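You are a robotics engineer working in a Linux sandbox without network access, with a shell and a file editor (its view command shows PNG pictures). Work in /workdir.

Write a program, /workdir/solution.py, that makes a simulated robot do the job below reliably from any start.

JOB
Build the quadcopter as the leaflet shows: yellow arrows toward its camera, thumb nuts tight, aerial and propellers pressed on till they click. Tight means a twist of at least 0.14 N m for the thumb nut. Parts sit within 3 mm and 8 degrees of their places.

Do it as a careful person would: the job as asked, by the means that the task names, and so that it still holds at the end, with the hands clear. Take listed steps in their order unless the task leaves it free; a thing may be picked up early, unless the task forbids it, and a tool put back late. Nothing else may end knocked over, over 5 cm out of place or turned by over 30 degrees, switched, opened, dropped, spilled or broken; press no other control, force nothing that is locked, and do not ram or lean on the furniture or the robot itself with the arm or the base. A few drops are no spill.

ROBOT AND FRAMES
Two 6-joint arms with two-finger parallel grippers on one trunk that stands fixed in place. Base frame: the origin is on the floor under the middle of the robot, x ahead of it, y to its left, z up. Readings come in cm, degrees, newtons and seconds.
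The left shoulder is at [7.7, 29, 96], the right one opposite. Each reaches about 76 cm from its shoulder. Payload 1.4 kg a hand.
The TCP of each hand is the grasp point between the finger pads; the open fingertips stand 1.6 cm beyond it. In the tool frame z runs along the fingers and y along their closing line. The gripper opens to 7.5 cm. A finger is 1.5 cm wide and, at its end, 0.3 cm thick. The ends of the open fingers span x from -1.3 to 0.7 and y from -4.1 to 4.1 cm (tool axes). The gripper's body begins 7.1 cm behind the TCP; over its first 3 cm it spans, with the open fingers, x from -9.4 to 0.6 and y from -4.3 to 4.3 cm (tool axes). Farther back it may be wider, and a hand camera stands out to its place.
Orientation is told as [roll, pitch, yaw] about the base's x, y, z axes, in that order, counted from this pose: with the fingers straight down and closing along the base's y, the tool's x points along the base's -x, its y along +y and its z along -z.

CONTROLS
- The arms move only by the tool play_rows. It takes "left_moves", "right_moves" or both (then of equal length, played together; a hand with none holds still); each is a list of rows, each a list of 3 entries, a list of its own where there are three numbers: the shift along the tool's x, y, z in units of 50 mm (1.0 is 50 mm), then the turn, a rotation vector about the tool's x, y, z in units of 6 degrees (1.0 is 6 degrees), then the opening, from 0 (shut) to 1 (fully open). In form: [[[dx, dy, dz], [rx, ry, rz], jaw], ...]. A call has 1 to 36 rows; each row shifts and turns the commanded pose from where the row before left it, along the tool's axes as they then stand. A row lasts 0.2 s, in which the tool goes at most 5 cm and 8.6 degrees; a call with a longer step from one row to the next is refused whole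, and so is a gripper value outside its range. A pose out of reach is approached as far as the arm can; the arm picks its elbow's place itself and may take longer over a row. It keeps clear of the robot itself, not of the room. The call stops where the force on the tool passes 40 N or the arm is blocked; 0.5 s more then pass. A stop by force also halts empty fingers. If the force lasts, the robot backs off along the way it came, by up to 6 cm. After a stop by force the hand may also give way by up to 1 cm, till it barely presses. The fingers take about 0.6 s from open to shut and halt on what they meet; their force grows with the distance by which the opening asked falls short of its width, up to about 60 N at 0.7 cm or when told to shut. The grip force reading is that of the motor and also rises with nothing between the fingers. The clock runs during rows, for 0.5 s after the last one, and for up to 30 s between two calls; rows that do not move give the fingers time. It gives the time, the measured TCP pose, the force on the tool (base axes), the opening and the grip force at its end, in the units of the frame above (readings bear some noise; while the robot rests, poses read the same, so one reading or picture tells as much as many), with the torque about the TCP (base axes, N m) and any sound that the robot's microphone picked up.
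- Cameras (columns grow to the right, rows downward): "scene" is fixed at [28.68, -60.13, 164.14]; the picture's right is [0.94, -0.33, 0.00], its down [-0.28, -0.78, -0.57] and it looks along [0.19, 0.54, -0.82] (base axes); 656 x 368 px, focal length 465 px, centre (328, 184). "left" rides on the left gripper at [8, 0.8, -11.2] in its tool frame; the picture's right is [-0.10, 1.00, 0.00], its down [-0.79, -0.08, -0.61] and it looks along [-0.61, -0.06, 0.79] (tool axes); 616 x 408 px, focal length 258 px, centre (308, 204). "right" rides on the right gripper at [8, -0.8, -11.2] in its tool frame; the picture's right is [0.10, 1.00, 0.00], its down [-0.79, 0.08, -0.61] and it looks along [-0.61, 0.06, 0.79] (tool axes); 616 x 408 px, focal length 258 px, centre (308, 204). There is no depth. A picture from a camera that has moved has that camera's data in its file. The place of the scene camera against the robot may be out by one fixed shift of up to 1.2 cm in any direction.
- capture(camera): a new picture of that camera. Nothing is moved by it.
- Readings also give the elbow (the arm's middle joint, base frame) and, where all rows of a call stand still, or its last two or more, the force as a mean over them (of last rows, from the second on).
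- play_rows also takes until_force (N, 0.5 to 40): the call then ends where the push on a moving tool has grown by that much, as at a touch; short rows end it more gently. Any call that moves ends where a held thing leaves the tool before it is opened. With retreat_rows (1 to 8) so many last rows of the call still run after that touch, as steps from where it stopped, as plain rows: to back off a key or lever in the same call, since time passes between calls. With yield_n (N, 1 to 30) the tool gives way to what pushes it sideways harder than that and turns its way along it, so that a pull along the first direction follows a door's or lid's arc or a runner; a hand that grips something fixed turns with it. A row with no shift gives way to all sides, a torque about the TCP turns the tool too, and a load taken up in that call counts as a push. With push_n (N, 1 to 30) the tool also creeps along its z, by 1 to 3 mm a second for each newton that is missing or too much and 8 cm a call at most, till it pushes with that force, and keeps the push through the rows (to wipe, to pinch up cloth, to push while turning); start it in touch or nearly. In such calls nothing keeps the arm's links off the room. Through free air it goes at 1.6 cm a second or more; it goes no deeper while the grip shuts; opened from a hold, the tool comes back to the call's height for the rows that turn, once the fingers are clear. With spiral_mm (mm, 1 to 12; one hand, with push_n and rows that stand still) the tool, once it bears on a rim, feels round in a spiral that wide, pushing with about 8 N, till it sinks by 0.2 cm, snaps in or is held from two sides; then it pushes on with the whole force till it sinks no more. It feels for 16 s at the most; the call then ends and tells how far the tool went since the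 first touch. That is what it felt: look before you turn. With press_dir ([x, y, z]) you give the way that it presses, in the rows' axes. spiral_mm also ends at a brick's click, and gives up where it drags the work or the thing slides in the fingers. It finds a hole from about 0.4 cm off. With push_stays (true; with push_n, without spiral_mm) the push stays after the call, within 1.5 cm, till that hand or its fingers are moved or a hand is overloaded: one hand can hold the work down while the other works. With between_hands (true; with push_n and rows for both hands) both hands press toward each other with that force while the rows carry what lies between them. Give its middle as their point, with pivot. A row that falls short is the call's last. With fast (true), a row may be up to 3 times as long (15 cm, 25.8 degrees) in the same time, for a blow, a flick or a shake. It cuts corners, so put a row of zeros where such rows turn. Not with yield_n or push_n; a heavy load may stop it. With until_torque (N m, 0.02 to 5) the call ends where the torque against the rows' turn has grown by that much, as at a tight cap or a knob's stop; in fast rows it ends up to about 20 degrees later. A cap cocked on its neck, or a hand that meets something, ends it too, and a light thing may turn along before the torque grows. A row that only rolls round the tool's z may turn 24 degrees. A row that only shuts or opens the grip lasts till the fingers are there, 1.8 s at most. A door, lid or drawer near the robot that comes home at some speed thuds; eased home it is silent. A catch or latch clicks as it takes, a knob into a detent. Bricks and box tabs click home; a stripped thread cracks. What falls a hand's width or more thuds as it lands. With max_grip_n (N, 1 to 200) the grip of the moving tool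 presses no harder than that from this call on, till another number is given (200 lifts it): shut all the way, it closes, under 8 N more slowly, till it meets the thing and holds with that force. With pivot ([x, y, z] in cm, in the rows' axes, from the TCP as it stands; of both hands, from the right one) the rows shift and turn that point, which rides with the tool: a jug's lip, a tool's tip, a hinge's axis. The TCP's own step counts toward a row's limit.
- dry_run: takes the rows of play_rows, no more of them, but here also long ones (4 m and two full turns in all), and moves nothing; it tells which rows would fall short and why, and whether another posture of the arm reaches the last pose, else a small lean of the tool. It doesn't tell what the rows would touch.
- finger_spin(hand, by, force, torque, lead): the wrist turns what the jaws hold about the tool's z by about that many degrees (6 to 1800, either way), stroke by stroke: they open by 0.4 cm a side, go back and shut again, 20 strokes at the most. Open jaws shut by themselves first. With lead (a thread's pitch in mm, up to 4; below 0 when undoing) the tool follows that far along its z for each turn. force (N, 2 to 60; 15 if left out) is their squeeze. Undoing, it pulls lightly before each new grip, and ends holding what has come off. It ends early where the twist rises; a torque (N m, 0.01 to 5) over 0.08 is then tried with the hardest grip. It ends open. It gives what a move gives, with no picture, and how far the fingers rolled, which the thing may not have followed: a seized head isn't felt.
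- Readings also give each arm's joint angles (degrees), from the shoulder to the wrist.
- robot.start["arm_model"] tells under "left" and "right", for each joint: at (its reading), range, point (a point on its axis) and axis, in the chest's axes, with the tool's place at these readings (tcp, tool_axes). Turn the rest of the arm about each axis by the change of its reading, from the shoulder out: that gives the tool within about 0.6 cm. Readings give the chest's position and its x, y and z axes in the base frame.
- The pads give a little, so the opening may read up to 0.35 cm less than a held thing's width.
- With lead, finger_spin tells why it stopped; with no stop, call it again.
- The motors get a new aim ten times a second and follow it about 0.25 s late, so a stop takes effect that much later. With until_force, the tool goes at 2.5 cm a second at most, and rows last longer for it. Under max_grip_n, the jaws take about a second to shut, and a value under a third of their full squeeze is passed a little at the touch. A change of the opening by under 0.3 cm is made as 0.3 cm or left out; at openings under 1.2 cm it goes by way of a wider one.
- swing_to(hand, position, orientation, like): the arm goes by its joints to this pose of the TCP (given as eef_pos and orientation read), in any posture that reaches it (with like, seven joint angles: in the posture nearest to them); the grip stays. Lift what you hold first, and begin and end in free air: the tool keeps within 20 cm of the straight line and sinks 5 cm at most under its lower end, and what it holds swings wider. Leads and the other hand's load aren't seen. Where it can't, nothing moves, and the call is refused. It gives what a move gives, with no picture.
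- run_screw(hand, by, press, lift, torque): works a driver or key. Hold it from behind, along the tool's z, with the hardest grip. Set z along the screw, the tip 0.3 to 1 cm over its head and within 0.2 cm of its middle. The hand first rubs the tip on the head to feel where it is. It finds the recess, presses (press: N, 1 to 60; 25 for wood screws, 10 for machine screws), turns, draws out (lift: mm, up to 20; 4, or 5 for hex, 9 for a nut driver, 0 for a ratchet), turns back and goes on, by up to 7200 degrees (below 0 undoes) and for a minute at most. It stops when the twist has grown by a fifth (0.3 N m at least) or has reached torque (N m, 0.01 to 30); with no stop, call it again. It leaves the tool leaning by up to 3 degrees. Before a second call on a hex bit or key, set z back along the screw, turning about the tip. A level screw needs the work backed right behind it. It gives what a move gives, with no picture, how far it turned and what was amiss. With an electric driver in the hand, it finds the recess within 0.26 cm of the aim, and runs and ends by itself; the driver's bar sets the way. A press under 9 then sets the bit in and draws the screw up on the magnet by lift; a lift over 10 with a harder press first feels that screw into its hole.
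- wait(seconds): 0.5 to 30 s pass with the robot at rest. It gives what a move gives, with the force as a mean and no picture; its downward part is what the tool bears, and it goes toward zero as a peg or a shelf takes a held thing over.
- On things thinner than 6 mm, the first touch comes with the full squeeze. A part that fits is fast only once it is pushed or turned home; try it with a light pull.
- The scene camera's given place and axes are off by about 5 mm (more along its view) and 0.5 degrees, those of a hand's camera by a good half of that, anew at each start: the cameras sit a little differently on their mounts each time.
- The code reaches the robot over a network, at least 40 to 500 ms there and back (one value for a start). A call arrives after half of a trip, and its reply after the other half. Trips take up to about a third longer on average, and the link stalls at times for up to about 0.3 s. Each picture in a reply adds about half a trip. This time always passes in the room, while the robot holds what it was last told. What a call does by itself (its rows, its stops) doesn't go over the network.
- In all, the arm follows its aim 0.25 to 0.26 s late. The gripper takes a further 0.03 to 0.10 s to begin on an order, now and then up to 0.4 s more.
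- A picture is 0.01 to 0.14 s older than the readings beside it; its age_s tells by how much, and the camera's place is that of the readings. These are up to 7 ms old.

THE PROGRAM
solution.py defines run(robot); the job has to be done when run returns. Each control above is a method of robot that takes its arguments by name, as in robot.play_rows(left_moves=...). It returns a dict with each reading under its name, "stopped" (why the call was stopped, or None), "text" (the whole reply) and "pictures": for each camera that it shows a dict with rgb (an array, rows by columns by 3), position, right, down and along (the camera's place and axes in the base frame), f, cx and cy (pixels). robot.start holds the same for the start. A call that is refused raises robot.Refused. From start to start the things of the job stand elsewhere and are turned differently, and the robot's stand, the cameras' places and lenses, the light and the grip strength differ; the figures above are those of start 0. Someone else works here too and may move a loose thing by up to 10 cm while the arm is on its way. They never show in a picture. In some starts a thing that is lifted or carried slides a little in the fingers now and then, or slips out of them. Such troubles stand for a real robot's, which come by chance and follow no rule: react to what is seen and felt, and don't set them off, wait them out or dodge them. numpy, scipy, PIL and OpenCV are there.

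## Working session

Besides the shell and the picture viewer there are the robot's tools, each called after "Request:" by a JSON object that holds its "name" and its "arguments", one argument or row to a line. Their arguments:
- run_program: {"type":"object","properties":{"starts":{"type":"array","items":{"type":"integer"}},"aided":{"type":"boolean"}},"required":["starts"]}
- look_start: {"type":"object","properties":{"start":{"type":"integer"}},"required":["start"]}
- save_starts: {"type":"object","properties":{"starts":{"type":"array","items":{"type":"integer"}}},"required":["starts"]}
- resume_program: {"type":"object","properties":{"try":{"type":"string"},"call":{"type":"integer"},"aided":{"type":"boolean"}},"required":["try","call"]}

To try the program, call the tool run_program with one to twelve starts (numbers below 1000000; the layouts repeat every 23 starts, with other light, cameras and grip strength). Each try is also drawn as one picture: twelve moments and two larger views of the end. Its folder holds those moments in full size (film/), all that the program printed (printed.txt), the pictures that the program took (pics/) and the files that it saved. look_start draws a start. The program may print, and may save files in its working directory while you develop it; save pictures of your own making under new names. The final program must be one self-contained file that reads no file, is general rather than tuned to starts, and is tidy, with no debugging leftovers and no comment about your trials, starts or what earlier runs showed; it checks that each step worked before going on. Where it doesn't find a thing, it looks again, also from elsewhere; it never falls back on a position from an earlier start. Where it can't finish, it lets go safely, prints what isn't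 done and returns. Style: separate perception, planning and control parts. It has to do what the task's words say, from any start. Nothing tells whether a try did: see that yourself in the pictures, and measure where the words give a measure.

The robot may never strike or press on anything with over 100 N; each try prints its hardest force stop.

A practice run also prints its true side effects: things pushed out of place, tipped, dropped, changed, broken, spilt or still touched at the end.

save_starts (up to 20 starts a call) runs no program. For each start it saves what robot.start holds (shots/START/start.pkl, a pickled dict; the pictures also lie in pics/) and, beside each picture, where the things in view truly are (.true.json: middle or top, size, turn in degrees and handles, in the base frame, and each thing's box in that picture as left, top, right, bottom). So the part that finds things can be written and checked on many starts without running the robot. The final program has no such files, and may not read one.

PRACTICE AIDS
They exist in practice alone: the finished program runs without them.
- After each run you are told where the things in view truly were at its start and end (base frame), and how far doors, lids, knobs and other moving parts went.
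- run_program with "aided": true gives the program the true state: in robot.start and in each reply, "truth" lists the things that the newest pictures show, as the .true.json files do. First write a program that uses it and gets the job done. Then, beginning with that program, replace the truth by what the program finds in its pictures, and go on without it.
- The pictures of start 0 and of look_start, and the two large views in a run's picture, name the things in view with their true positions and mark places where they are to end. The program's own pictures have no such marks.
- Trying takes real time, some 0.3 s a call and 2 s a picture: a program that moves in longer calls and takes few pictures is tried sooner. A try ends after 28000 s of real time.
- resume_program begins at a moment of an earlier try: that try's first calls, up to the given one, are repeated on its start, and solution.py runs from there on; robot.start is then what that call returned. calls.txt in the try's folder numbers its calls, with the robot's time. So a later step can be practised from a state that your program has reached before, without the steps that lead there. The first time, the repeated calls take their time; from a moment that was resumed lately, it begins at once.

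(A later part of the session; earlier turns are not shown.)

```bash
cd /workdir; cat src/80_job.py
```

```text
# ========================================================================= control: handling parts

class Handler:
    """Moves the hands about, looks with them, and takes parts up and puts them down."""
    HOVER = 3.0

    def __init__(self, robot):
        self.rig = Rig(robot)
        self.scene = self.planner = None

    def relief(self):
        return self.planner.fixed_relief(self.scene.loose) if self.planner else Relief([])

    def travel(self, hand, goal, opening, other_goal=None):
        """Takes a hand to a pose through free air, and the other one to its goal or out of the way; tells if it is there."""
        other = self.rig.other(hand)
        for _ in range(2):
            routes = self._routes(hand, goal, other_goal)
            if routes is None:
                return False
            moves = {hand: (routes[0], opening)} | ({other: (routes[1], FULL_OPENING)} if np.ptp(routes[1], axis=0).any() else {})
            if self.rig.follow(moves):
                break
        miss = offset(hand.tool, goal)
        return norm(miss[:3]) < 2.5 and norm(miss[3:]) < rad(15)

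    def _routes(self, hand, goal, other_goal):
        """Routes of equal length for both hands, by way of poses at the sides if they would come too near."""
        other, relief = self.rig.other(hand), self.relief()

        def route(own, start, end):
            load = apply(own.held.pose, own.held.shape.cloud) if own.held else np.zeros((0, 3))
            return start[None] if start is end else route_between(own.chain, start, end, relief, load)

        if other_goal is None:
            roomy = arm_gaps(hand.chain, route(hand, hand.tool, goal), other.chain, other.tool[None]).min() > ARMS_APART + 7
            other_goal = other.tool if roomy else home_pose(other.chain)
        for by_way_of in ([], [(hand.tool, aside_pose(other.chain))], [(aside_pose(hand.chain), aside_pose(other.chain))]):
            stops = [(hand.tool, other.tool), *by_way_of, (goal, other_goal)]
            legs = [staggered([hand.chain, other.chain], [route(hand, a[0], b[0]), route(other, a[1], b[1])])
                    for a, b in zip(stops, stops[1:])]
            if all(legs):
                return [np.concatenate(own) for own in zip(*legs)]
        return None

    def go_home(self):
        left, right = self.rig.hands
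        self.travel(left, home_pose(left.chain), FULL_OPENING, home_pose(right.chain))

    def look(self, *hands):
        views = self.rig.look(*hands)
        if self.scene:
            self.scene.balance(views)
        return views

    def look_from(self, stations):
        """Pictures from both hands at each of these pairs of poses."""
        views, (left, right) = [], self.rig.hands
        for left_goal, right_goal in stations:
            self.travel(left, left_goal, FULL_OPENING, right_goal)
            views += self.look(left, right)
        return views

    def survey(self, scatter):
        return self.look_from(survey_stations(self.relief(), scatter))

    def look_round(self, place, count):
        return self.look_from(round_of(self.scene.chains, place, count, self.relief()))

    def search(self, place=None):
        """Looks for missing parts: round the place where one was lost, then over the whole mat, then on the drone."""
        scene = self.scene
        if place is not None:
            place = np.r_[place[:2], MAT_TOP + 1]
            scene.search_near(self.look_round(place, 3), place)
        if place is None or any(map(scene.missing, LOOSE_KINDS)):
            scene.search(self.survey(1))
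        if any(map(scene.missing, LOOSE_KINDS)):
            scene.search_near(self.look_round(scene.built[0].middle, 4), scene.built[0].middle)

    def lose(self, part):
        self.scene.loose.remove(part)
        self.search(part.middle)

    def take(self, hand, move):
        """Grips the move's part and lifts it; tells whether the hand then holds it."""
        part, rig, tries = move.taking.part, self.rig, self.planner.tries
        grasp = inverse(part.pose) @ move.taking.pose @ move.grip
        tries[part.kind] += 1
        if not self._come_over(hand, move, grasp, tries[part.kind]):
            return False
        beside = moved(part.pose @ grasp, lead_in(part, grasp))
        rig.settle(hand, approach(beside, 1.4), 0.25 * (move.taking.opening - move.width), 0.5, 2)
        rig.glide(hand, moved(beside, 0.1 * Z), 0.5)
        rig.settle(hand, part.pose @ grasp, 0.12, 0.13, 3)
        miss = offset(hand.tool, part.pose @ grasp) * [1, 0, 1, 0, 1, 0]
        if norm(miss[:3]) < min(0.2 + 0.1 * tries[part.kind] + 0.2 * (move.width > 2.9), 0.7):
            rig.shut(hand, gently=part.kind in PROPELLERS and not move.leaving.slot)
        excess, slant = hand.stance.width - move.width + 0.1, angle_between(grasp[:3, 1], move.grip[:3, 1])
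        if hand.opening or not -0.35 < excess < 0.35 + 1.6 * slant * (move.width > 2.9):
            self._come_off(hand, move, tries[part.kind])
            return False
        tries[part.kind] = 0
        self.scene.loose.remove(part)
        hand.held = Body(part.shape, nudge(miss) @ inverse(move.grip if excess < 0.35 else grasp), hand.side, part.kind)
        hand.grip, hand.held_width = inverse(hand.held.pose), hand.stance.width
        self.scene.carried.append(hand.held)
        rig.glide(hand, moved(hand.tool, self.HOVER * Z), 1.2)
        self.check_hold(hand)
        return True

    def _come_over(self, hand, move, grasp, tries):
        """Brings the open hand over a part; tells whether its camera finds the part as it was planned for."""
        part, scene = move.taking.part, self.scene
        expected = part.pose
        if not self.travel(hand, overlook(part.pose @ grasp), move.taking.opening):
            return False
        first = self.look(hand)
        score = scene.refit(part, first, 0.35)
        as_planned = part.kind.alike(part.pose, expected, 0.7, 8)
        if score < scene.DOUBTFUL and tries > 1:
            self.planner.blame(part.kind, move.grip)
        if score < (scene.DOUBTFUL if tries > 1 else scene.LIKELY) or not as_planned and tries % 3 == 0:
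            self.lose(part)
        if not (as_planned and part in scene.loose):
            return False
        self.rig.glide(hand, approach(part.pose @ grasp, 1.6), 1.2)
        second = self.look(hand)
        scene.best_fit(part, [part.pose], first + second, (0.15, 0.15, 0.1), part.kind.lying_spread(6))
        if agreement(part, second, scene.bodies) < min(score, scene.CONVINCING) / 4:
            self.rig.glide(hand, moved(hand.tool, self.HOVER * Z))
            self.look_again(hand, part)
            return False
        return True

    def _come_off(self, hand, move, tries):
        """Takes the hand off a part that it has failed to grip, and finds that part again."""
        part = move.taking.part
        self.planner.blame(part.kind, move.grip)
        self.rig.trace(hand, [hand.tool], move.taking.opening)
        self.rig.glide(hand, moved(hand.tool, self.HOVER * Z))
        if tries % 2:
            self.look_again(hand, part)
        else:
            self.lose(part)

    def drag(self, board):
        """Draws a board nearer with the shut fingertips, and finds it again."""
        side, tools = self.planner.dragging(board)
        hand, expected = self.rig.hand(side), board.pose
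        if self.travel(hand, overlook(tools[0]), 0) and self.scene.refit(board, self.look(hand), 0.35) > self.scene.DOUBTFUL:
            tools = moved(tools, (board.pose - expected)[:3, 3])
            self.rig.glide(hand, moved(tools[0], 0.5 * Z), 1.2)
            self.rig.settle(hand, moved(tools[0], 0.2 * Z), 0.25, 0.3, 1)
            self.rig.press(hand, [tools[0]] * 3 + [*tools] + [tools[-1]] * 3, [1, 2.5, 4] + [4] * len(tools) + [4, 2, 0])
            self.rig.glide(hand, moved(hand.tool, self.HOVER * Z), free=False)
        self.lose(board)

    def look_again(self, hand, part):
        """Fits a lying part anew with the camera of the hand that is over it, and searches if that doesn't show it."""
        rise = part.middle[2] + 7 - (hand.tool @ hand.chain.mount)[2, 3]
        if rise > 1:
            self.rig.glide(hand, moved(hand.tool, rise * Z), 1.5)
        if self.scene.refit(part, self.look(hand), 0.4) < self.scene.DOUBTFUL:
            self.lose(part)

    def check_hold(self, hand):
        """Measures with the hand's own camera how its part lies in the fingers."""
        views, scene = self.look(hand), self.scene
        Fit(views, scene.bodies, Unknowns({hand.held: hand.hold_belief()}, [], [])).run(10, 6, 3)
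        if agreement(hand.held, views, scene.bodies) < scene.CONVINCING and scene.find_in_hand(hand.held, views):
            hand.grip = inverse(hand.held.pose)

    def adapted(self, hand, leaving, grip):
        """The way of leaving the held part that was planned for this grip, or, if it has slid far, another one or None."""
        if not hand.has_slid(grip):
            return leaving
        if leaving.slot:
            return self.planner.refitting(hand.chain, hand.held, hand.held_width, leaving)
        return self.free_spot(hand, leaving.pose @ grip)

    def free_spot(self, hand, tool):
        """Where to leave the held part with the hand turned about as at this pose, or None."""
        return self.planner.any_spot(hand.chain, hand.held.kind, inverse(hand.held.pose), hand.held_width, tool @ hand.held.pose)

    def release(self, hand):
        """Forgets the hold on a part; returns the part as it was last held."""
        part = Body(hand.held.shape, hand.part_pose, kind=hand.held.kind)
        self.scene.carried.remove(hand.held)
        hand.held = None
        return part

    def let_go(self, hand, play):
        """Opens the fingers and lifts the hand off the part, which it returns."""
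        part = self.release(hand)
        self.rig.trace(hand, [hand.tool])
        self.rig.open(hand, hand.held_width + 0.1 + 2 * play)
        self.rig.glide(hand, moved(hand.tool, self.HOVER * Z))
        return part

    def put_down(self, hand, leaving, grip):
        """Puts the held part down at the spot that was planned for this grip, or at another if it has slid; else it stays held."""
        for _ in range(3):
            leaving, grip = self.adapted(hand, leaving, grip), inverse(hand.held.pose)
            if not (leaving and self.travel(hand, moved(leaving.pose @ grip, self.HOVER * Z), 0)):
                return
            self.check_hold(hand)
            if not hand.has_slid(grip):
                self._set_down(hand, leaving)
                return

    def _set_down(self, hand, leaving):
        tool = leaving.pose @ inverse(hand.held.pose)
        self.rig.glide(hand, moved(tool, 0.5 * Z))
        self.rig.settle(hand, moved(tool, 0.05 * Z), 0.25, 0.12, 2)
        part = self.let_go(hand, Grips.PLAY)
        part.pose = leaving.rest
        self.scene.loose.append(part)
        self.look_again(hand, part)

    def set_aside(self, hand):
        """Puts the held part on the mat: at a free spot, or else straight down where the hand is."""
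        for _ in range(3):
            leaving = hand.held and self.free_spot(hand, hand.tool)
            if leaving:
                self.put_down(hand, leaving, inverse(hand.held.pose))
        if hand.held:
            height = max(apply(hand.part_pose, hand.held.shape.corners)[:, 2].min() - MAT_TOP, 0.5)
            self.rig.trace(hand, moved(hand.tool, -np.arange(0, height, 0.4)[:, None] * Z), until_force=10)
            self.search(self.let_go(hand, Grips.PLAY).middle)


# =========================================================================== control: fitting parts

class Fitter(Handler):
    """Puts held parts into their slots, and makes them fast."""
    NUT_WIDTH, NUT_TWIST, NUT_FOLLOWS = 2 * NUT.shape.high[0], 0.24, 0.9
    NUT_OPENING = NUT_WIDTH + 2 * Grips.LEAST_PLAY

    def fit(self, hand, leaving, grip):
        """Fits the held part in its slot, where it was to be left with this grip; tells whether that went at the first go."""
        slot, tries = leaving.slot, 0
        for _ in range(4):
            leaving, grip = self.adapted(hand, leaving, grip), inverse(hand.held.pose)
            if not leaving or tries == 2:
                break
            seat = Seat(slot, inverse(slot.goal) @ leaving.pose)
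            if not self.bring(hand, seat) or hand.has_slid(grip):
                continue
            tries += 1
            seated = self.engage(hand, seat) and self.lower(hand, seat) and (not slot.kind.push or self.click_home(hand, seat))
            if seated or not self.withdraw(hand, seat):
                self.leave(hand, seat)
                return seated and tries == 1
        return False

    def withdraw(self, hand, seat):
        """Draws the held part straight up off its slot; if it sticks there, the hand goes back and says so."""
        start, rise = hand.tool, max(seat.slot.entry + 1.5 - seat.height_of(hand.part_pose), 1.5)
        self.rig.trace(hand, [start])
        self.rig.glide(hand, moved(start, rise * Z), free=False)
        stuck = hand.tool[2, 3] - start[2, 3] < rise - 1
        if stuck:
            self.rig.glide(hand, start, free=False)
        return not stuck

    def align(self, hand, seat, reach=6):
        """Measures with both cameras how the held part lies in the hand and stands to the part that is to bear it."""
        views, scene, host = self.look(*self.rig.hands), self.scene, seat.slot.host.part
        hosts = {} if host.kind is BASE else {host: host.belief(0.03, 0.5)}
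        score = scene.measure({hand.held: hand.hold_belief()} | hosts, views, reach, 5, 3)[0]
        if score < scene.CONVINCING and scene.find_in_hand(hand.held, views):
            hand.grip = inverse(hand.held.pose)
            score = scene.measure({hand.held: hand.hold_belief()} | hosts, views, 5, 3)[0]
        return score > scene.FAINT

    def bring(self, hand, seat):
        """Takes the held part to just over its slot, with the other hand looking on; tells whether the cameras show it there."""
        entry, other = seat.slot.entry, self.rig.other(hand)
        tools = moved(seat.pose @ inverse(hand.held.pose), np.array([entry + 0.3, entry + 2.2, 0, entry + 5])[:, None] * Z)
        for margin in (2, 6, 0.5, np.inf):
            watch = watch_pose(other.chain, other.tool, apply(seat.pose, entry * Z), hand.chain, tools, hand.stance.width,
                               self.relief(), self.scene.built, margin)
            if (watch is not None or margin == np.inf) and self.travel(hand, tools[1], 0, watch):
                self.rig.glide(hand, moved(tools[1], -Z))
                return self.align(hand, seat, 10)
        return False

    def engage(self, hand, seat):
        """Sets the held part on its post or into its socket; tells whether it has gone in."""
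        rig, entry = self.rig, seat.slot.entry
        for attempt in range(3):
            rig.glide(hand, seat.raised(entry + 0.4) @ inverse(hand.held.pose))
            self.align(hand, seat)
            if hand.chain.room(seat.raised(np.array([0, entry])) @ inverse(hand.held.pose)).min() < 0:
                return False
            for aside in [0] + [0.15 * np.exp(1j * (attempt + 2.1 * k)) for k in range(3 * bool(attempt))]:
                mouth = moved(seat.raised(entry), [aside.real, aside.imag, 0])
                rig.settle(hand, moved(mouth, 0.25 * Z) @ inverse(hand.held.pose), 0.07, 0.15, 2)
                rig.press(hand, moved(mouth, np.array([0.1, 0, 0, 0, 0])[:, None] * Z), [0, 0, 1, 2, 3])
                sunk = seat.height_of(hand.part_pose) < entry - min(0.35, entry / 3)
                if seat.aside_of(hand.part_pose) < 0.5 and (self.screw_on(hand, seat) if seat.slot.kind is NUT else sunk):
                    return True
                rig.press(hand, moved(mouth, np.array([0, 0.2, 0.3])[:, None] * Z), 0)
        return False

    def holds_fast(self, hand):
        """Whether the held part stays where it is under a light pull."""
        before = hand.part_pose
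        self.rig.press(hand, moved(before, np.array([0, 0.4, 0.8, 1.2, 1.2])[:, None] * Z), 0)
        fast = hand.part_pose[2, 3] - before[2, 3] < 0.7
        self.rig.press(hand, [before] * 2, 0)
        return fast

    def screw_on(self, hand, seat):
        """Gives the held nut its first turn on the post; tells whether the thread has taken it."""
        poses = seat.raised(seat.height_of(hand.part_pose)) @ turn(Z, -FIRST_TWIST * np.array([0.25, 0.5, 0.75, 1, 1, 1]))
        self.rig.press(hand, hand.within_reach(poses @ inverse(hand.held.pose)) @ hand.held.pose, [3, 3, 3, 3, 1, 0])
        return self.holds_fast(hand)

    def lower(self, hand, seat):
        """Slides the held part down to its seat or catch, and wriggles it where it hangs; tells whether it has come there."""
        kind = seat.slot.kind
        if kind is NUT:
            return True
        low_enough = 0.38 if kind.push else seat.slot.entry - 1.2 if kind is SPACER else 0.2
        for force in (2, 3, 4, 5):
            height = seat.height_of(hand.part_pose)
            heights = np.r_[np.arange(height, 0.8, -0.5), np.arange(min(height, 0.8), 0, -0.25), 0, 0]
            self.rig.press(hand, seat.raised(heights), np.r_[np.full(len(heights) - 1, force - 2), force])
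            self.align(hand, seat, 8)
            height = seat.height_of(hand.part_pose)
            if seat.aside_of(hand.part_pose) > 0.5:
                return False
            if height < low_enough:
                return True
            phases = np.linspace(0, 4 * np.pi, 21)
            wriggle = turn(Z, rad(5) * np.sin(phases / 2)) @ turn(X, rad(2) * np.sin(phases)) @ turn(Y, rad(2) * np.sin(1.5 * phases))
            self.rig.press(hand, seat.raised(height) @ wriggle, np.minimum(np.arange(len(phases)) - 2, force))
        return False

    def click_home(self, hand, seat):
        """Presses the held part on, harder each time, till it clicks; tells whether it has, or at least holds a pull."""
        slot, at = seat.slot, seat.raised(seat.height_of(hand.part_pose))
        for force in slot.kind.push * np.array([1, 1.2, 1.4, 1.6]):
            self.rig.heard = ""
            self.rig.press(hand, [at] * 12, force * np.array([0.3, 0.55, 0.75, 0.9, 1, 1, 1, 0.75, 0.5, 0.25, 0, 0]), slot.kind in PROPELLERS)
            slot.fast = "snap" in self.rig.heard or "click" in self.rig.heard
            if slot.fast:
                return True
        return self.holds_fast(hand)

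    def leave(self, hand, seat):
        """Lets the part go. Unless it is fast, it counts as fitted only if the cameras then show it in its place."""
        slot, scene = seat.slot, self.scene
        slot.part = part = self.let_go(hand, Grips.LEAST_PLAY)
        scene.built.append(part)
        if slot.fast:
            part.pose = seat.pose
            return
        views = self.look(*self.rig.hands)
        if scene.measure({part: part.belief(0.2, 3)}, views, 10, 5, 3)[0] < scene.CONVINCING or not slot.holds(part.pose):
            scene.best_fit(part, [part.pose, *seat.raised(np.linspace(0, slot.entry, 6))], views, 0.2, 4)
        self.confirm([slot], views)

    def confirm(self, slots, views):
        """Takes the parts of these slots for loose ones again if the views don't show them in their places."""
        for slot in slots:
            part = slot.part
            shown = agreement(part, views, self.scene.bodies) > self.scene.FAINT
            if not (shown and slot.holds(part.pose)):
                slot.part = None
                self.scene.built.remove(part)
                self.scene.loose.append(part)
                if not shown:
                    self.lose(part)

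    def tighten(self, slot):
        """Runs a nut down its post and draws it up; it is fast once it resists the twist and is seen on its seat."""
        side, tools = self.planner.stroke(slot)
        hand, rig = self.rig.hand(side), self.rig
        slot.tightenings += 1
        if not self.travel(hand, moved(tools[-1], self.HOVER * Z), self.NUT_OPENING):
            return
        rig.glide(hand, moved(tools[-1], 1.9 * Z))
        height = max(self.gauge(hand, slot), THREAD_RUN * (slot.tightenings == 1))
        rig.settle(hand, moved(tools[-1], (height + 1.2) * Z), 0.12, 0.3, 2)
        rig.settle(hand, moved(tools[-1], height * Z), 0.15, 0.2, 3)
        resists = self.run_down(hand, tools, slot.part, height) and self.draw_up(hand, tools)
        rig.trace(hand, [hand.tool], self.NUT_OPENING)
        rig.glide(hand, moved(hand.tool, self.HOVER * Z))
        slot.fast = self.gauge(hand, slot) < 0.25 and resists

    def gauge(self, hand, slot):
        """Measures with a hand's camera where that hand is, and how high a nut stands over its seat."""
        nut = slot.part
        nut.pose = moved(slot.goal, (nut.middle[2] - slot.goal[2, 3] - NUT_TALL / 2) * Z)
        self.scene.measure({nut: nut.belief((0.02, 0.02, 0.15), 0.5)}, self.look(hand), 8, 4, 3)
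        return np.clip(nut.pose[2, 3] - slot.goal[2, 3], 0, slot.entry)

    def grips_nut(self, hand):
        return abs(hand.stance.width - self.NUT_WIDTH + 0.1) < 0.3

    def run_down(self, hand, tools, nut, height):
        """Turns a nut that stands so high down to its seat, with a light grip; tells whether the fingers have kept finding it."""
        advance = self.NUT_FOLLOWS * self.rig.STROKES * (len(tools) - 1) * STROKE_STEP * THREAD_PITCH / (2 * np.pi)
        for left in np.arange(height, -0.04, -advance):
            if self.rig.ratchet(hand, moved(tools, max(left, 0) * Z), self.NUT_OPENING, self.NUT_WIDTH - 0.45) or not self.grips_nut(hand):
                return False
            nut.pose = moved(nut.pose, -np.clip(left, 0, advance) * Z)
            if hand.twist > 0.8 * self.NUT_TWIST:
                break
        return True

    def draw_up(self, hand, tools):
        """Gives a nut strokes with the hardest grip; tells whether two of them running have met the full twist."""
        firm = 0
        for _ in range(12):
            self.rig.regrip(hand, tools, self.NUT_OPENING)
            if not self.grips_nut(hand):
                break
            stopped = self.rig.trace(hand, hand.within_reach(tools[1:]), until_torque=self.NUT_TWIST)
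            firm = firm + 1 if stopped and "torque" in stopped else 0
            if firm == 2 or stopped and not firm:
                break
        return firm == 2


# ================================================================================= control: the job

class Builder(Fitter):
    """Goes through the leaflet step by step, and looks each step over before the next."""
    MOST_ROUNDS, MOST_DEAD_ENDS, MOST_TIGHTENINGS = 110, 5, 4

    def __init__(self, robot):
        super().__init__(robot)
        self.steps, self.checked, self.dead_ends, self.shaken = [], 0, 0, False

    def begin(self):
        """Surveys the table; tells whether the base plate is found."""
        for scatter in (0, 1, 1):
            self.scene = Scene(self.survey(scatter), {hand.side: hand.chain for hand in self.rig.hands})
            if self.scene.built:
                self.planner, self.steps = Planner(self.scene), leaflet_steps(self.scene.built[0])
                if any(map(self.scene.missing, LOOSE_KINDS)):
                    self.search()
                return True
        return False

    def build(self):
        """Works till all steps are checked or nothing more can be done, and ends with the hands empty and clear."""
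        for _ in range(self.MOST_ROUNDS):
            if self.checked == len(self.steps) or self.dead_ends == self.MOST_DEAD_ENDS:
                break
            self.guarded(self.advance)
        self.guarded(self.empty_hands)
        self.go_home()

    def guarded(self, action):
        """Runs an action, and looks for the part if one slips out of the fingers on the way."""
        try:
            action()
        except Dropped as dropped:
            hand = dropped.args[0]
            self.planner.blame(hand.held.kind, hand.grip)
            place = self.let_go(hand, Grips.PLAY).middle
            self.search(place)
            self.doubt(place)
        except (self.rig.robot.Refused, ValueError) as error:
            print("A move was given up:", error)
            self.dead_ends += 1
            for hand in self.rig.hands:
                self.rig.regain(hand)

    def doubt(self, place):
        """If something has gone amiss near the drone, has it found anew, and its last step looked over unless a nut holds it."""
        self.shaken |= norm((place - self.scene.built[0].middle)[:2]) < 16
        if self.shaken and not any(slot.fast for step in self.steps for slot in step):
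            self.checked = min(self.checked, max(sum(all(slot.done for slot in step) for step in self.steps) - 1, 0))

    def empty_hands(self):
        for hand in self.rig.hands:
            if hand.held:
                self.set_aside(hand)

    def advance(self):
        """Does the next thing that the first unchecked step needs."""
        step = self.steps[self.checked]
        self.empty_hands()
        if self.shaken:
            self.scene.relocate(self.look_round(self.scene.built[0].middle, 2))
            self.shaken = False
        self.adopt(step)
        slack = [slot for slot in step if slot.kind is NUT and slot.part and not slot.fast and slot.tightenings < self.MOST_TIGHTENINGS]
        if slack:
            self.tighten(slack[0])
            self.inspect(slack[:1])
        elif all(slot.part for slot in step):
            if self.inspect(step):
                self.checked, self.dead_ends = self.checked + 1, 0
        elif move := self.planner.next_move(self.open_steps()):
            self.carry_out(move)
        else:
            self.reconsider(step)

    def reconsider(self, step):
        """With no move in sight, looks for missing parts and, by turns, finds one of the step's parts anew."""
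        self.dead_ends += 1
        parts = [part for part in self.scene.loose if any(part.kind is slot.kind and not slot.part for slot in step)]
        if parts and self.dead_ends % 2:
            self.lose(parts[RANDOM.integers(len(parts))])
        else:
            self.search()

    def open_steps(self):
        return [slots for slots in ([slot for slot in step if not slot.part] for step in self.steps) if slots]

    def adopt(self, step):
        """Counts those parts as fitted that were taken for loose ones, but sit in their slots."""
        for slot, part in itertools.product(step, list(self.scene.loose)):
            if not slot.part and part.kind is slot.kind and (slot.fast or not slot.kind.push) and slot.holds(part.pose):
                slot.part = part
                self.scene.loose.remove(part)
                self.scene.built.append(part)

    def inspect(self, step):
        """Looks from all round at the parts of a step that aren't fast; tells whether they sit in their slots."""
        slots = [slot for slot in step if not slot.fast]
        if slots:
            views = self.look_round(np.mean([slot.part.middle for slot in slots], 0), 2)
            self.scene.relocate(views)
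            self.scene.measure({slot.part: slot.part.belief(0.1, 2) for slot in slots}, views, 8, 4, 3)
            self.confirm(slots, views)
        return all(slot.part for slot in step)

    def carry_out(self, move):
        hand, slot = self.rig.hand(move.side), move.leaving.slot
        if not self.take(hand, move):
            return
        if not slot:
            self.put_down(hand, move.leaving, move.grip)
            return
        slot.tried.append(move.leaving.pose @ move.grip)
        if not (self.fit(hand, move.leaving, move.grip) and slot.part):
            self.doubt(slot.goal[:3, 3])

    def undone(self):
        return [slot.name + (" isn't known to be fast" if slot.part else " isn't fitted") for step in self.steps for slot in step if not slot.done]


def run(robot):
    builder = Builder(robot)
    if builder.begin():
        builder.build()
        print("Not done: " + "; ".join(builder.undone()) + "." if builder.undone() else "The quadcopter is built.")
    else:
        print("Not done: the base plate wasn't found, so nothing was built.")
```

```bash
cd /workdir; sed -n 250,480p src/60_plan.py
```

```text
    def loosely(self, at):
        """The grips on a part that lies so, with those that turn it a little as the fingers shut on it."""
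        exact, rows = self.at(at @ self.twins), []
        sites, closing = apply(exact.poses, self.sites[exact.grips, None])[:, 0], exact.tools[:, :3, 1]
        slopes = np.arcsin(closing[:, 2])
        for levelling, twist, play in itertools.product((0, 1), rad([0, 12, -12, 24, -24, 33, -33]), self.PLAY_COSTS):
            needed = (np.abs(slopes) > 0.04 * levelling - 1e-6) & (np.abs(slopes) < 0.5 + (1 - levelling)) & (play < 1 + 3 * abs(twist))
            step = turn(Z, twist, sites) @ turn(unit(np.cross(closing, Z)), -levelling * slopes, sites)
            costs = exact.costs + abs(twist) * (np.maximum(2.5 * exact.widths, 4) + 2 * exact.costs) + 4 * levelling * np.abs(slopes) + self.PLAY_COSTS[play]
            option = Options(step @ exact.poses, exact.grips, step @ exact.tools, exact.widths, exact.widths + 2 * play, costs)
            rows.append([column[needed & (option.openings < FULL_OPENING)] for column in option])
        return Options(*map(np.concatenate, zip(*rows)))

    def lapsing(self, at):
        """The grips that leave a part so, with those from which it still has to tip back to its rest."""
        tilts = rad([0, 10, -10, 20, -20] if self.kind in PROPELLERS and at[2, 2] > 0.9 else [0])
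        poses = at @ self.twins[:, None] @ shift(z=0.85 * np.abs(np.sin(tilts))) @ turn(X, tilts)
        return self.at(poses.reshape(-1, 4, 4), np.tile(3 * np.abs(tilts), len(self.twins)))

    def usable(self, found, at, relief, spun=False):
        """Those options in which the open hand gets past the relief, and past the part itself as it lies, or is spun to lie."""
        costs = found.costs + 3 * np.abs(found.tools[:, 2, 1])
        own, tools = Relief([Body(self.kind.shape, at)]), at @ self.poses[found.grips] if spun else found.tools
        near, farther = own.gaps(tools, FINGERTIPS, (0, 1), found.openings)
        costs = np.where((near > 0.1) & (np.abs(found.tools[:, 2, 1]) < 0.45), costs + 0.6 * (farther < 0.1) + 2 * np.maximum(0.3 - near, 0), np.inf)
        rows = np.flatnonzero(np.isfinite(costs))
        costs[rows] += relief.hand_cost(found.tools[rows], found.widths[rows], found.openings[rows])
        rows = np.flatnonzero(np.isfinite(costs))
        costs[rows[own.gaps(tools[rows], SHANKS, [0], found.openings[rows])[0] < 0.1]] = np.inf
        return Options(*(column[np.isfinite(costs)] for column in found._replace(costs=costs)))


grips_of = functools.cache(Grips)


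# ================================================================================== planning: moves

# Where a part is taken up: its pose as the shut fingers have it, and how far they must open before.
Taking = collections.namedtuple("Taking", "part pose opening")
# Where a part is let go: at its slot, or at a spot where it will come to this rest.
Leaving = collections.namedtuple("Leaving", "pose slot rest")
# One pick and place. The grip is the tool's pose in the part's axes.
Move = collections.namedtuple("Move", "side grip width taking leaving cost")


class Table:
    """For each hand and grip, the cheapest way to take up or to leave a part."""

    def __init__(self, kind):
        self.costs = np.full((len(SIDES), len(grips_of(kind).poses)), np.inf)
        self.ways = np.empty(self.costs.shape, object)

    def offer(self, hand, grips, costs, way):
        """Takes in rows of grips and costs; way gives what is to be kept for a row."""
        order = np.argsort(costs)
        for row in order[np.unique(grips[order], return_index=True)[1]]:
            if costs[row] < self.costs[hand, grips[row]]:
                self.costs[hand, grips[row]], self.ways[hand, grips[row]] = costs[row], way(row)


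class Planner:
    """Finds the next move on a part's way to its slot, by free spots on the mat if need be.

    Ghosts are bodies that aren't there yet, but that a move should allow for.
    The tries tell for each kind of part how often a hand has gone for one since it last got one.
    """
    MOVE_COST, CLEARING_COST = 3.0, 8.0

    def __init__(self, scene):
        self.scene, self.within_reach, self.tries = scene, set(), collections.Counter()
        self.setbacks = {kind: np.zeros(len(grips_of(kind).poses)) for kind in LOOSE_KINDS}

    def blame(self, kind, grip):
        """Makes a grip that has missed or lost a part, and those like it, dearer from now on."""
        change = offset(grip, grips_of(kind).poses) / np.r_[[0.8] * 3, rad([20] * 3)]
        self.setbacks[kind] += 2.5 * np.exp(-np.sum(change ** 2, -1))

    def fixed_relief(self, ghosts=(), without=None):
        scene = self.scene
        built = [body for body in scene.built if body is not without]
        return Relief([scene.mat, Body(SURROUNDINGS, scene.mat.pose), *scene.holders, *built, *ghosts])

    def loose_relief(self, *left_out):
        return Relief([body for body in self.scene.loose if body not in left_out])

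    def next_move(self, steps):
        """The next move for these open slots of each step, or None if there is no way."""
        for part in self.scene.loose:
            if part not in self.within_reach:
                self.within_reach.add(part)
                move = self._shut_in(part, steps) and self._parking(part, steps, [])
                if move:
                    self.within_reach.remove(part)
                    return move
        farthest = max(slot.goal[0, 3] for slot in steps[0])
        for slots in ([slot for slot in steps[0] if slot.goal[0, 3] > farthest - 3], steps[0]):
            for kind in dict.fromkeys(slot.kind for slot in slots):
                parts = [part for part in self.scene.loose if part.kind is kind]
                takings = self._takings(parts, kind, self.fixed_relief())
                leavings = self._fittings([slot for slot in slots if slot.kind is kind], [])
                if np.isinf(takings.costs.min() + leavings.costs.min()):
                    continue
                if (takings.costs + leavings.costs).min() > takings.costs.min() + leavings.costs.min() + self.MOVE_COST:
                    self._add_spots(parts, leavings, leavings, [])
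                move = self._cleared(self._best(kind, takings, leavings) or self._fetching(kind, takings), steps, [])
                if move:
                    return move
        return None

    def refitting(self, chain, held, width, leaving):
        """The way in which a part that has slid in the fingers can still be left at its slot, or None."""
        kind, slot = held.kind, leaving.slot
        spins = rad(np.arange(-180, 180, 7.5) if kind.is_round or kind in PROPELLERS else np.zeros(1))
        poses, widths = leaving.pose @ turn(Z, spins), np.full(len(spins), width)
        tools = poses @ inverse(held.pose)
        costs = self.fixed_relief(self.scene.loose).hand_cost(moved(tools, (slot.left_at + 0.15) * Z), widths, widths + 2 * Grips.LEAST_PLAY)
        costs += reach_cost(chain, tools, slot.entry + 0.5) + push_cost(chain, kind, poses, tools) + 2 * np.abs(spins)
        return Leaving(poses[costs.argmin()], slot, None) if costs.min() < (14 if kind is NUT else 8) else None

    def any_spot(self, chain, kind, grip, width, at):
        """A free and handy spot for a part that is now held so and at this pose; it is set as level as the hand allows."""
        twins = kind.rests[0] @ grips_of(kind).twins
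        up = twins[np.argmax(twins[:, 2, :3] @ at[2, :3]), 2, :3]
        relief = self.fixed_relief(self.scene.loose)
        crowded, found = Relief([*self.scene.holders, *self.scene.built, *self.scene.loose]), []
        for share in (1, 0.75, 0.5, 0.25, 0):
            lying = laid(kind.shape, tipped(at, -up, share))
            if (lying @ grip)[2, 2] > -0.3:
                continue
            steps = self._free_places(kind, lying, crowded)[:800]
            fall = max(MAT_TOP + 0.3 - apply(lying @ grip, finger_points(width + 1))[:, 2].min(), 0)
            poses, widths = moved(steps @ lying, fall * Z), np.full(len(steps), width)
            costs = relief.hand_cost(poses @ grip, widths, widths + 2 * Grips.PLAY) + reach_cost(chain, poses @ grip)
            costs += 0.15 * np.abs(steps[:, 0, 3] - 45) + 0.03 * norm(poses[:, :3, 3] - at[:3, 3], axis=1)
            costs += 5 * min(angle_between(up, lying[2, :3]), 1) + 4 * fall
            rest = settled(kind.shape, lying, kind.weight_at)
            found += [(costs[row], Leaving(poses[row], None, steps[row] @ rest)) for row in np.argsort(costs)[:1] if np.isfinite(costs[row])]
        return min(found, key=lambda item: item[0])[1] if found else None

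    def _fetching(self, kind, takings):
        """A move that brings a part to a handier spot, by whichever grip can take it up."""
        grips = grips_of(kind)
        for hand, grip in np.transpose(np.unravel_index(np.argsort(takings.costs, None)[:6], takings.costs.shape)):
            taking = takings.ways[hand, grip]
            leaving = taking and self.any_spot(self.scene.chains[hand], kind, grips.poses[grip], grips.widths[grip], taking.pose)
            if leaving:
                return Move(SIDES[hand], grips.poses[grip], grips.widths[grip], taking, leaving, takings.costs[hand, grip])
        return None

    def _ghosts(self, kind, steps):
        """The parts that will have been fitted when it is the turn of this kind."""
        before = itertools.takewhile(lambda slots: all(slot.kind is not kind for slot in slots), steps)
        return [Body(slot.kind.shape, slot.goal) for slots in before for slot in slots]

    def _shut_in(self, part, steps):
        """Whether a part will lie under those that are fitted before it, or be hard to get at past them."""
        ghosts = self._ghosts(part.kind, steps)
        now, then = (self._takings([part], part.kind, self.fixed_relief(more), Relief([])).costs.min() for more in ([], ghosts))
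        return then > now + 1.5 or Relief(ghosts).gaps(part.pose[None], part.shape.cloud, [2])[0, 0] < 0

    def _parking(self, part, steps, waiting):
        """A move that puts a part where it is out of the way of the drone and of the waiting moves."""
        kind, ghosts = part.kind, self._ghosts(part.kind, steps)
        slots = [slot for slots in steps for slot in slots if slot.kind is kind]
        keep_clear = [Body(slot.kind.shape, slot.goal) for slot in steps[0]]
        for move in waiting:
            for at in (move.taking.pose, move.leaving.pose):
                keep_clear += [Body(shape, at @ move.grip) for shape in (HAND, *FINGERS)] + [Body(move.taking.part.shape, at)]
        spots = Table(kind)
        self._add_spots([part], self._fittings(slots, ghosts), spots, ghosts, keep_clear)
        return self._cleared(self._best(kind, self._takings([part], kind, self.fixed_relief()), spots), steps, waiting)

    def _cleared(self, move, steps, waiting):
        """The move itself, or the one that takes away a loose part that is in its way."""
        if move is None:
            return None
        part = move.taking.part
        poses = np.array([move.taking.pose, move.leaving.pose])
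        widths, openings = np.full(2, move.width), np.array([move.taking.opening, move.width + 2 * Grips.LEAST_PLAY])
        for other in self.scene.loose:
            if other is not part and norm(poses[:, :3, 3] - other.middle, axis=1).min() < 28:
                relief = Relief([other])
                if np.isinf(relief.hand_cost(poses @ move.grip, widths, openings).sum() + relief.part_cost(part.kind, poses[1:])[0]):
                    waits = len(waiting) > 2 or any(other is earlier.taking.part for earlier in waiting)
                    return None if waits else self._parking(other, steps, waiting + [move])
        return move

    def _takings(self, parts, kind, fixed, loose=None):
        table, grips = Table(kind), grips_of(kind)
        for part in parts:
            found = grips.usable(grips.loosely(part.pose), part.pose, fixed)
            crowding = (loose or self.loose_relief(part)).hand_cost(found.tools, found.widths, found.openings)
            costs = found.costs + np.minimum(crowding, self.CLEARING_COST) + self.setbacks[kind][found.grips]
            costs += fixed.sight_cost(found.tools) + min(self.tries[kind], 4) * RANDOM.uniform(0, 1, len(costs))
            for hand, chain in enumerate(self.scene.chains):
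                table.offer(hand, found.grips, costs + reach_cost(chain, found.tools),
                            lambda row: Taking(part, found.poses[row], found.openings[row]))
        return table

    def _fittings(self, slots, ghosts):
        kind = slots[0].kind
        table, grips, fixed, loose = Table(kind), grips_of(kind), self.fixed_relief(ghosts), self.loose_relief()
        spins = rad(np.arange(0, 360, 15.0) if kind.is_round or kind in PROPELLERS else np.zeros(1))
        for slot in slots:
            goal = moved(slot.goal, slot.left_at * Z)
            found = grips.usable(grips.at(goal @ turn(Z, spins), play=Grips.LEAST_PLAY), goal, fixed, spun=True)
            crowding = loose.hand_cost(found.tools, found.widths, found.openings)
            costs = found.costs + np.minimum(crowding, self.CLEARING_COST) + grips.fitting[found.grips]
            costs += repeat_cost(slot.tried, found.tools)
            if kind is NUT:
                costs += fixed.hand_cost(turn(Z, -FIRST_TWIST, goal[:3, 3]) @ found.tools, found.widths, found.openings)
            for hand, chain in enumerate(self.scene.chains):
                effort = reach_cost(chain, found.tools, slot.entry + 1.2) + push_cost(chain, kind, found.poses, found.tools)
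                table.offer(hand, found.grips, costs + effort, lambda row: Leaving(moved(found.poses[row], -slot.left_at * Z), slot, None))
        return table

    def _add_spots(self, parts, goals, spots, ghosts, keep_clear=()):
        """Offers to the table of spots those from which further moves lead these parts to the goals."""
        scene, kind, layers = self.scene, parts[0].kind, []
        relief = self.fixed_relief([*ghosts, *scene.loose])
        crowded = Relief([*scene.holders, *scene.built, *scene.loose, *ghosts, *keep_clear])
        for rest in kind.rests[:kind.rests_on_mat]:
            steps = self._free_places(kind, rest, crowded)[:80 if kind.is_round else 300]
            if len(steps):
                taking = self._spot_table(kind, True, rest, steps, relief)
                alike = kind not in PROPELLERS or rest[2, 2] < 0.9
                layers.append((rest, steps, taking[0], *(taking if alike else self._spot_table(kind, False, rest, steps, relief))))
        for rest, steps, taking, leaving, poses in layers * 4:
            onward = (taking + np.minimum(goals.costs, spots.costs)).min((1, 2)) + self.MOVE_COST + 1.5 * (rest[2, 2] < 0.9)
            carried = cdist(steps[:, :2, 3], [part.middle[:2] for part in parts]).min(1)
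            totals = leaving + (onward + 0.025 * carried)[:, None, None]
```

```bash
cd /workdir; cat /tmp/dk4.py; cat /tmp/np.py; cat dev/x_all.py; cat dev/x_brd.py; cat dev/trace.py; cat build.sh
```

```text
exec(open('/workdir/dev/env.py').read());exec(open('/workdir/dev/data.py').read())
for n in range(int(sys.argv[1]),23,2):
    ch,V,sc=load_scene(n);sc.chains=list(ch.values());pl=Planner(sc);steps=leaflet_steps(sc.built[0])
    for p in sc.loose:
        g=pl._ghosts(p.kind,steps);t=time.time()
        now,then=(pl._takings([p],p.kind,pl.fixed_relief(m),Relief([])).costs.min() for m in ([],g));t=time.time()-t
        under=Relief(g).gaps(p.pose[None],p.shape.cloud,[2])[0,0]<0
        if then>now+1.5 or under or now>5:
            crowded=Relief([*sc.holders,*sc.built,*sc.loose,*g,*[Body(s.kind.shape,s.goal) for s in steps[0]]])
            m=pl._parking(p,steps,[])
            print(n,p.kind.name,p.middle,'now %.1f then %.1f'%(now,then),'under'*int(under),'free',len(pl._free_places(p.kind,p.kind.rests[0],crowded)),'park',m and (m.taking.part.kind.name,round(float(m.cost),1)),'%.2fs'%t,flush=True)
exec(open('/tmp/rel.py').read().split("if __name__")[0])
def load(run,call):
    f=glob.glob(f'/workdir/runs/{run[:3]}_start{run[4:]}')[0];r=Replay(f);PP=pickle.load(open(f+'/points.pkl','rb'))
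    P=PP[max(k for k in PP if k<=call)];sc=scene_at(P,r.start);ch,_=views_at(r,P,[]);sc.chains=list(ch.values())
    steps=leaflet_steps(sc.built[0])
    for s,k in zip([s for st in steps for s in st],P['slots']): s.part=None if k is None else sc.built[k]
    return r,P,sc,Planner(sc),[x for x in ([s for s in st if not s.part] for st in steps) if x]
_f=lambda T:'(%.1f,%.1f,%.1f) L%.0f b%.0f' % (*T[:3, 3], np.degrees(np.arctan2(-T[2, 0], -T[2, 2])), np.degrees(heading(np.cross(T[:3, 1], Z))))
if __name__=='__main__':
  for run,call,kind in (('023_85',84,POWER_BOARD),('023_86',36,DECK),('023_76',36,DECK),('023_76',82,DECK),('023_93',68,POWER_BOARD),('023_93',111,POWER_BOARD),('023_89',65,POWER_BOARD),('023_78',66,POWER_BOARD)):
    r,P,sc,pl,steps=load(run,call);part=[p for p in sc.loose if p.kind is kind][0]
    ghosts=pl._ghosts(kind,steps);slots=[s for st in steps for s in st if s.kind is kind]
    fit=pl._fittings(slots,ghosts);spots=Table(kind);pl._add_spots([part],fit,spots,ghosts,[Body(s.kind.shape,s.goal) for s in steps[0]])
    tk=pl._takings([part],kind,pl.fixed_relief());m=pl._best(kind,tk,spots)
    print(run,call,'fit %.1f (%d) spots %.1f (%d) take %.1f (%d)'%(fit.costs.min(),np.isfinite(fit.costs).sum(),spots.costs.min(),np.isfinite(spots.costs).sum(),tk.costs.min(),np.isfinite(tk.costs).sum()),m and (m.cost,_f(m.taking.pose@m.grip)),'cleared',m and bool(pl._cleared(m,steps,[])))
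def run(robot):
    traced(robot, whole)
_wrap(Planner, "dragging", lambda s, r, st, p: say("DRAG", p.kind.name, p.middle, r[0], _f(r[1][0]), _f(r[1][-1])))
def boards(b):
    LIMIT[0] = 330
    b.begin(); say("BEGUN", [(k.name, b.scene.missing(k)) for k in LOOSE_KINDS if b.scene.missing(k)]); checkpoint(b)
    for kind in (DECK, POWER_BOARD):
        drags = 0
        for _ in range(5):
            parts = [p for p in b.scene.loose if p.kind is kind]
            if not parts:
                b.guarded(b.search); continue
            part = parts[0]; cost = b.planner.awkwardness(part)
            say("AWKWARD", kind.name, part.middle, "yaw %.0f tilt %.0f" % (np.degrees(heading(part.pose[:3, 0])), np.degrees(angle_between(part.pose[:3, 2], Z))), "%.1f" % cost)
            if cost > 6.5 and drags < 2:
                drags += 1; b.guarded(lambda: b.drag(part)); continue
            if cost < 1.5: break
            move = b.planner._parking(part, b.open_steps(), [])
            if not move:
                say("NO PARKING"); b.guarded(lambda: b.drag(part)); continue
            b.guarded(lambda: b.carry_out(move)); b.guarded(b.empty_hands)
            if move.taking.part is part and not b.planner.tries[kind]: break
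    say("END")
def run(robot): traced(robot, boards)


# ---- development only
import time as _time, re, types
np.set_printoptions(linewidth=200, suppress=True, precision=2)
_B = [None]
def _t(): return "%6.1f #%d" % (getattr(_B[0].rig, "reply", {}).get("clock", 0), len(_B[0].rig.robot.log) - 1)
def _f(T): return '(%.1f,%.1f,%.1f) L%.0f b%.0f' % (*T[:3, 3], np.degrees(np.arctan2(-T[2, 0], -T[2, 2])), np.degrees(heading(np.cross(T[:3, 1], Z))))
def _e(a, b): return np.array2string(twist_between(a, b) * [10, 10, 10, 57.3, 57.3, 57.3], precision=1)
LOG = []
def say(*a): LOG.append(re.sub(r'(?<=\S) +', ' ', _t() + ' ' + ' '.join(map(str, a))))
def _wrap(cls, name, after=None, before=None):
    inner = getattr(cls, name)
    def call(self, *a, **k):
        state = before(self, *a, **k) if before else None
        r = inner(self, *a, **k)
        if after: after(self, r, state, *a, **k)
        return r
    setattr(cls, name, call)
_wrap(Handler, "take", lambda s, r, st, h, m: say("  taken", r, "w %.2f/%.2f" % (h.stance.width, m.width), _e(inverse(m.grip), h.held.pose) if h.held else ""),
      lambda s, h, m: say("MOVE", m.taking.part.kind.name, m.side, _f(m.taking.pose @ m.grip), "->", _f(m.leaving.pose @ m.grip), m.leaving.slot.name if m.leaving.slot else "spot", "cost %.1f" % m.cost))
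_wrap(Rig, "press", lambda s, r, st, h, P, f, *a, **k: say("      press", len(P), "%.0f" % np.max(f), "part", _e(P[-1], h.part_pose if h.held else h.tool), "F", h.force, (r or "")[:60]))
_wrap(Scene, "refit", lambda s, r, st, p, v, sp: (sp != 0.3 or r < 0.25) and say("    refit", p.kind.name, "%.2f" % r, _e(st, p.pose)), lambda s, p, v, sp: p.pose)
_wrap(Scene, "find_in_hand", lambda s, r, st, p, v: r and say("  IN HAND", _e(st, p.pose), "%.2f" % agreement(p, v, s.bodies)), lambda s, p, v: p.pose)
_wrap(Scene, "measure", lambda s, r, st, b, v, *re: say("    measure", np.array(r), *[_e(a, p.pose) for a, p in zip(st, b)], "fix", *[_e(np.eye(4), x.stance.fix) for x in v[:2]]), lambda s, b, v, *re: [p.pose for p in b])
_wrap(Rig, "glide", lambda s, r, st, h, t, *a, **k: say("      glide", st, "miss", _e(t, h.tool), "F", h.force, (r or "")[:60]), lambda s, h, t, *a, **k: _e(h.tool, t))
def _told(s, reply, moving):
    s.reply = reply
    for l in reply["text"].splitlines():
        if l.split(":")[0].replace("left", "").replace("right", "").strip() not in ("clock", "_eef_pos", "_orientation", "_ft_force", "_moment", "_width", "_gripper_force", "_joint angles", "_elbow", "_mean force", "chest position", "chest axes", "joints allow a turn about the tool's z of", "truth") and "stops so far" not in l: say("  !!", l[:200])
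_wrap(Rig, "_take", None, _told)
_wrap(Handler, "travel", lambda s, r, st, h, g, *a: say("    travel" if r else "  !! travel", h.side, r, _e(g, h.tool), "other", _f(s.rig.other(h).tool)) if s.scene else None)
_wrap(Handler, "adapted", lambda s, r, st, h, l, g: r is not l and say("  ADAPTED", _e(inverse(g), h.held.pose), r and (r.slot.name if r.slot else "spot"), r and _f(r.pose @ inverse(h.held.pose))))
_wrap(Handler, "set_aside", None, lambda s, h: say("  SET ASIDE"))
_wrap(Handler, "lose", None, lambda s, p: say("  LOST", p.kind.name, p.middle))
_wrap(Fitter, "engage", lambda s, r, st, h, l: say("  engaged", r))
_wrap(Fitter, "holds_fast", lambda s, r, st, h: say("  fast", r))
_wrap(Fitter, "lower", lambda s, r, st, h, l: say("  lowered", r, _e(l.pose, h.part_pose)))
def _stroked(s, r, st, h, route, *a, **k):
    if "until_torque" in k: say("     stroke %.2f w %.2f" % (h.twist, h.stance.width), st, _e(route[-1], h.tool), (r or "")[:20])
_wrap(Rig, "trace", _stroked, lambda s, h, route, *a, **k: "start %.2f" % h.twist)
_wrap(Hand, "take", lambda s, r, st, reply: setattr(s, "force", np.array(reply[s.side + "_ft_force"])))
_wrap(Fitter, "gauge", lambda s, r, st, h, slot: say("  GAUGE %.2f" % r))
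_wrap(Rig, "ratchet", lambda s, r, st, h, t, *a: say("     ratchet %.2f w %.2f" % (h.twist, h.stance.width), _e(t[-1], h.tool), "F", h.force, (r or "")[:40]))
_wrap(Planner, "stroke", lambda s, r, st, slot: say("  TURN", r[0], _f(r[1][0]), _f(r[1][-1]), "room", s.scene.chains[SIDES.index(r[0])].room(r[1][[0, -1]])))
_wrap(Scene, "relocate", lambda s, r, st, v: (norm(st[0] - s.mat.pose) + norm(st[1] - s.built[0].pose) > 1e-3) and say("  RELOCATED", _e(st[0], s.mat.pose), _e(st[1], s.built[0].pose)), lambda s, v: (s.mat.pose, s.built[0].pose))
_wrap(Fitter, "tighten", lambda s, r, st, slot: say("TIGHT", slot.name, slot.fast, _e(slot.goal, slot.part.pose) if slot.part else ""))
_wrap(Fitter, "confirm", lambda s, r, st, slots, v: [say("  IN PLACE" if x.part else "NOT IN PLACE", x.name, _e(x.goal, p.pose), "%.2f" % a) for x, (p, a) in zip(slots, st)], lambda s, slots, v: [(x.part, agreement(x.part, v, s.scene.bodies)) for x in slots])
_wrap(Builder, "inspect", lambda s, r, st, step: say("INSPECTED", s.checked, r))
_wrap(Builder, "adopt", lambda s, r, st, step: [say("ADOPTED", x.name) for x, p in zip(step, st) if x.part is not p], lambda s, step: [x.part for x in step])
_wrap(Rig, "regain", None, lambda s, h: say("  !! REGAIN", h.side, _e(h.command, h.stance.read)))
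_wrap(Handler, "search", None, lambda s, *a: say("  SEARCH", *a))
_wrap(Planner, "next_move", lambda s, r, st, steps: r is None and say("NO MOVE"))
_wrap(Fitter, "leave", lambda s, r, st, h, l: l.slot.part and say("FITTED", l.slot.name, l.slot.fast))
_loose = lambda s, *a: list(s.loose)
def _searched(s, r, st, v, *a): say("  SEARCHED", *a, "gone", [p.kind.name for p in st if p not in s.loose], "found", [(p.kind.name, p.middle, round(p.pose[2, 2], 2), round(agreement(p, views_of(p, v, s.bodies, 6), s.bodies), 2)) for p in s.loose if p not in st], "missing", [(k.name, s.missing(k)) for k in LOOSE_KINDS if s.missing(k)])
_wrap(Scene, "search", _searched, _loose); _wrap(Scene, "search_near", _searched, _loose)
def truth(b, name):
    out = []
    for n, kw, d in b.rig.robot.log[-3:]:
        out += [t for t in d.get("truth", []) if name in t["name"] and t["centre"][2] > 78.5 and t not in out]
    return out
def start_number(robot):
    key = np.r_[robot.start["left_eef_pos"], robot.start["right_eef_pos"], robot.start["pictures"]["scene"]["position"]]
    return int(np.argmin(norm(np.array(START_KEYS) - key, axis=1)))
def traced(robot, body):
    robot = robot if isinstance(robot, Recorder) else Recorder(robot)
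    b = _B[0] = Builder(robot)
    try:
        body(b)
    except Exception:
        LOG.append(traceback.format_exc()); print(LOG[-1][-200:])
    finally:
        robot.dump(); pickle.dump(POINTS, open("points.pkl", "wb")); pickle.dump(SNAPS, open("snaps.pkl", "wb")); open("trace.txt", "w").write("\n".join(LOG) + "\n")
SNAPS = {}
_SHAPES = {id(k.shape): k.name for k in LOOSE_KINDS + [BASE]} | {id(MAT_SHAPE): "mat"} | {id(s): k for k, (s, _) in enumerate(HOLDERS)}
def _mark(s, r, st, *hands):
    for k, v in enumerate(r): v.call = len(s.robot.log) - len(r) + k
_wrap(Rig, "look", _mark)
def _snap(s, r, st, *a):
    for v in s.views:
        if hasattr(v, "call"):
            SNAPS[v.call] = dict(side=v.side, mat=v.mat_colour, stances={k: (x.tool, x.lens, x.width) for k, x in v.stances.items()}, free=[s.bodies.index(b) for b in s.unknowns.beliefs if b in s.bodies],
                                 bodies=[(_SHAPES[id(b.shape)], b.pose, b.carrier) for b in s.bodies])
_wrap(Fit, "run", _snap)
POINTS = {}
def checkpoint(b):
    sc, log = b.scene, b.rig.robot.log
    pack = lambda B: [(x.kind.name, x.pose, x.carrier) for x in B]
    POINTS[len(log) - 1] = dict(start=log[0][2], reply={k: v for k, v in b.rig.reply.items() if k != "pictures"}, mat=sc.mat.pose, holders=[x.pose for x in sc.holders],
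        built=pack(sc.built), loose=pack(sc.loose), carried=pack(sc.carried), colours=sc.mat_colours,
        hands=[(h.chain.calibration.copy(), h.command, h.sag.copy(), h.opening, h.stance.fix, h.grip) for h in b.rig.hands],
        held=[h.held_width for h in b.rig.hands], fast=[(s.fast, s.tightenings) for step in b.steps for s in step], checked=b.checked,
        slots=[sc.built.index(s.part) if s.part else None for step in b.steps for s in step])
def restore(b, P):
    kinds = {k.name: k for k in LOOSE_KINDS + [BASE]}
    unpack = lambda B: [Body(kinds[n].shape, p, c, kinds[n]) for n, p, c in B]
    sc = b.scene = Scene.__new__(Scene)
    sc.mat, sc.holders = Body(MAT_SHAPE, P["mat"]), [Body(s, p) for (s, _), p in zip(HOLDERS, P["holders"])]
    sc.built, sc.loose, sc.carried, sc.mat_colours = unpack(P["built"]), unpack(P["loose"]), unpack(P["carried"]), P["colours"]
    sc.bare, sc.chains = grid(np.arange(-16, 17.0), np.arange(-41, 42.0), [0]).reshape(-1, 3), [h.chain for h in b.rig.hands]
    b.rig.reply = P["reply"]
    for h, v in zip(b.rig.hands, P["hands"]):
        h.chain.calibration, h.command, h.sag, h.opening, h.stance.fix, h.grip = v
        h.take(P["reply"]); h.held = next((x for x in sc.carried if x.carrier == h.side), None)
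    b.planner, b.steps = Planner(sc), leaflet_steps(sc.built[0])
    for s, k in zip([s for step in b.steps for s in step], P["slots"]): s.part = None if k is None else sc.built[k]
    for s, k in zip([s for step in b.steps for s in step], P.get("fast", [])): s.fast, s.tightenings = k
    for h, w in zip(b.rig.hands, P.get("held", [])): h.held_width = w
    b.checked = P.get("checked", sum(all(s.part for s in step) for step in b.steps))
def resumed(robot, body):
    import base64
    P = pickle.loads(base64.b64decode(POINT))
    robot = Recorder(robot); robot.start = P["start"]; robot.log[0] = ("start", {}, P["start"])
    traced(robot, lambda b: (restore(b, P), body(b)))
class _Late(Exception): pass
LIMIT = [2200]
def _late(s, *a, **k):
    if getattr(s, "reply", {}).get("clock", 0) > LIMIT[0]: raise _Late()
_wrap(Rig, "play", None, _late)
_wrap(Builder, "guarded", lambda s, r, st, a: checkpoint(s))
def whole(b):
    if b.steps or b.begin():
        say("BEGUN", [(k.name, b.scene.missing(k)) for k in LOOSE_KINDS if b.scene.missing(k)]); checkpoint(b)
        b.build()
    say("END", b.undone()); print("undone:", b.undone())
def until(b, slots):
    for _ in range(5):
        b.guarded(b.empty_hands)
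        if slots[0].part: return
        b.guarded(lambda: b.carry_out(b.planner.next_move([slots])))
#!/bin/bash
# usage: build.sh [experiment file]  -> solution.py (with tracing if an experiment is given)
cd /workdir; mkdir -p hist
if [ -n "$1" ]; then cat src/*.py dev/rec.py dev/keys.py dev/trace.py "$@" > solution.py; else cat src/*.py > solution.py; fi
n=$(ls runs | cut -d_ -f1 | sort -n | tail -1); cp solution.py hist/$(printf %03d $((10#$n+1))).py
```

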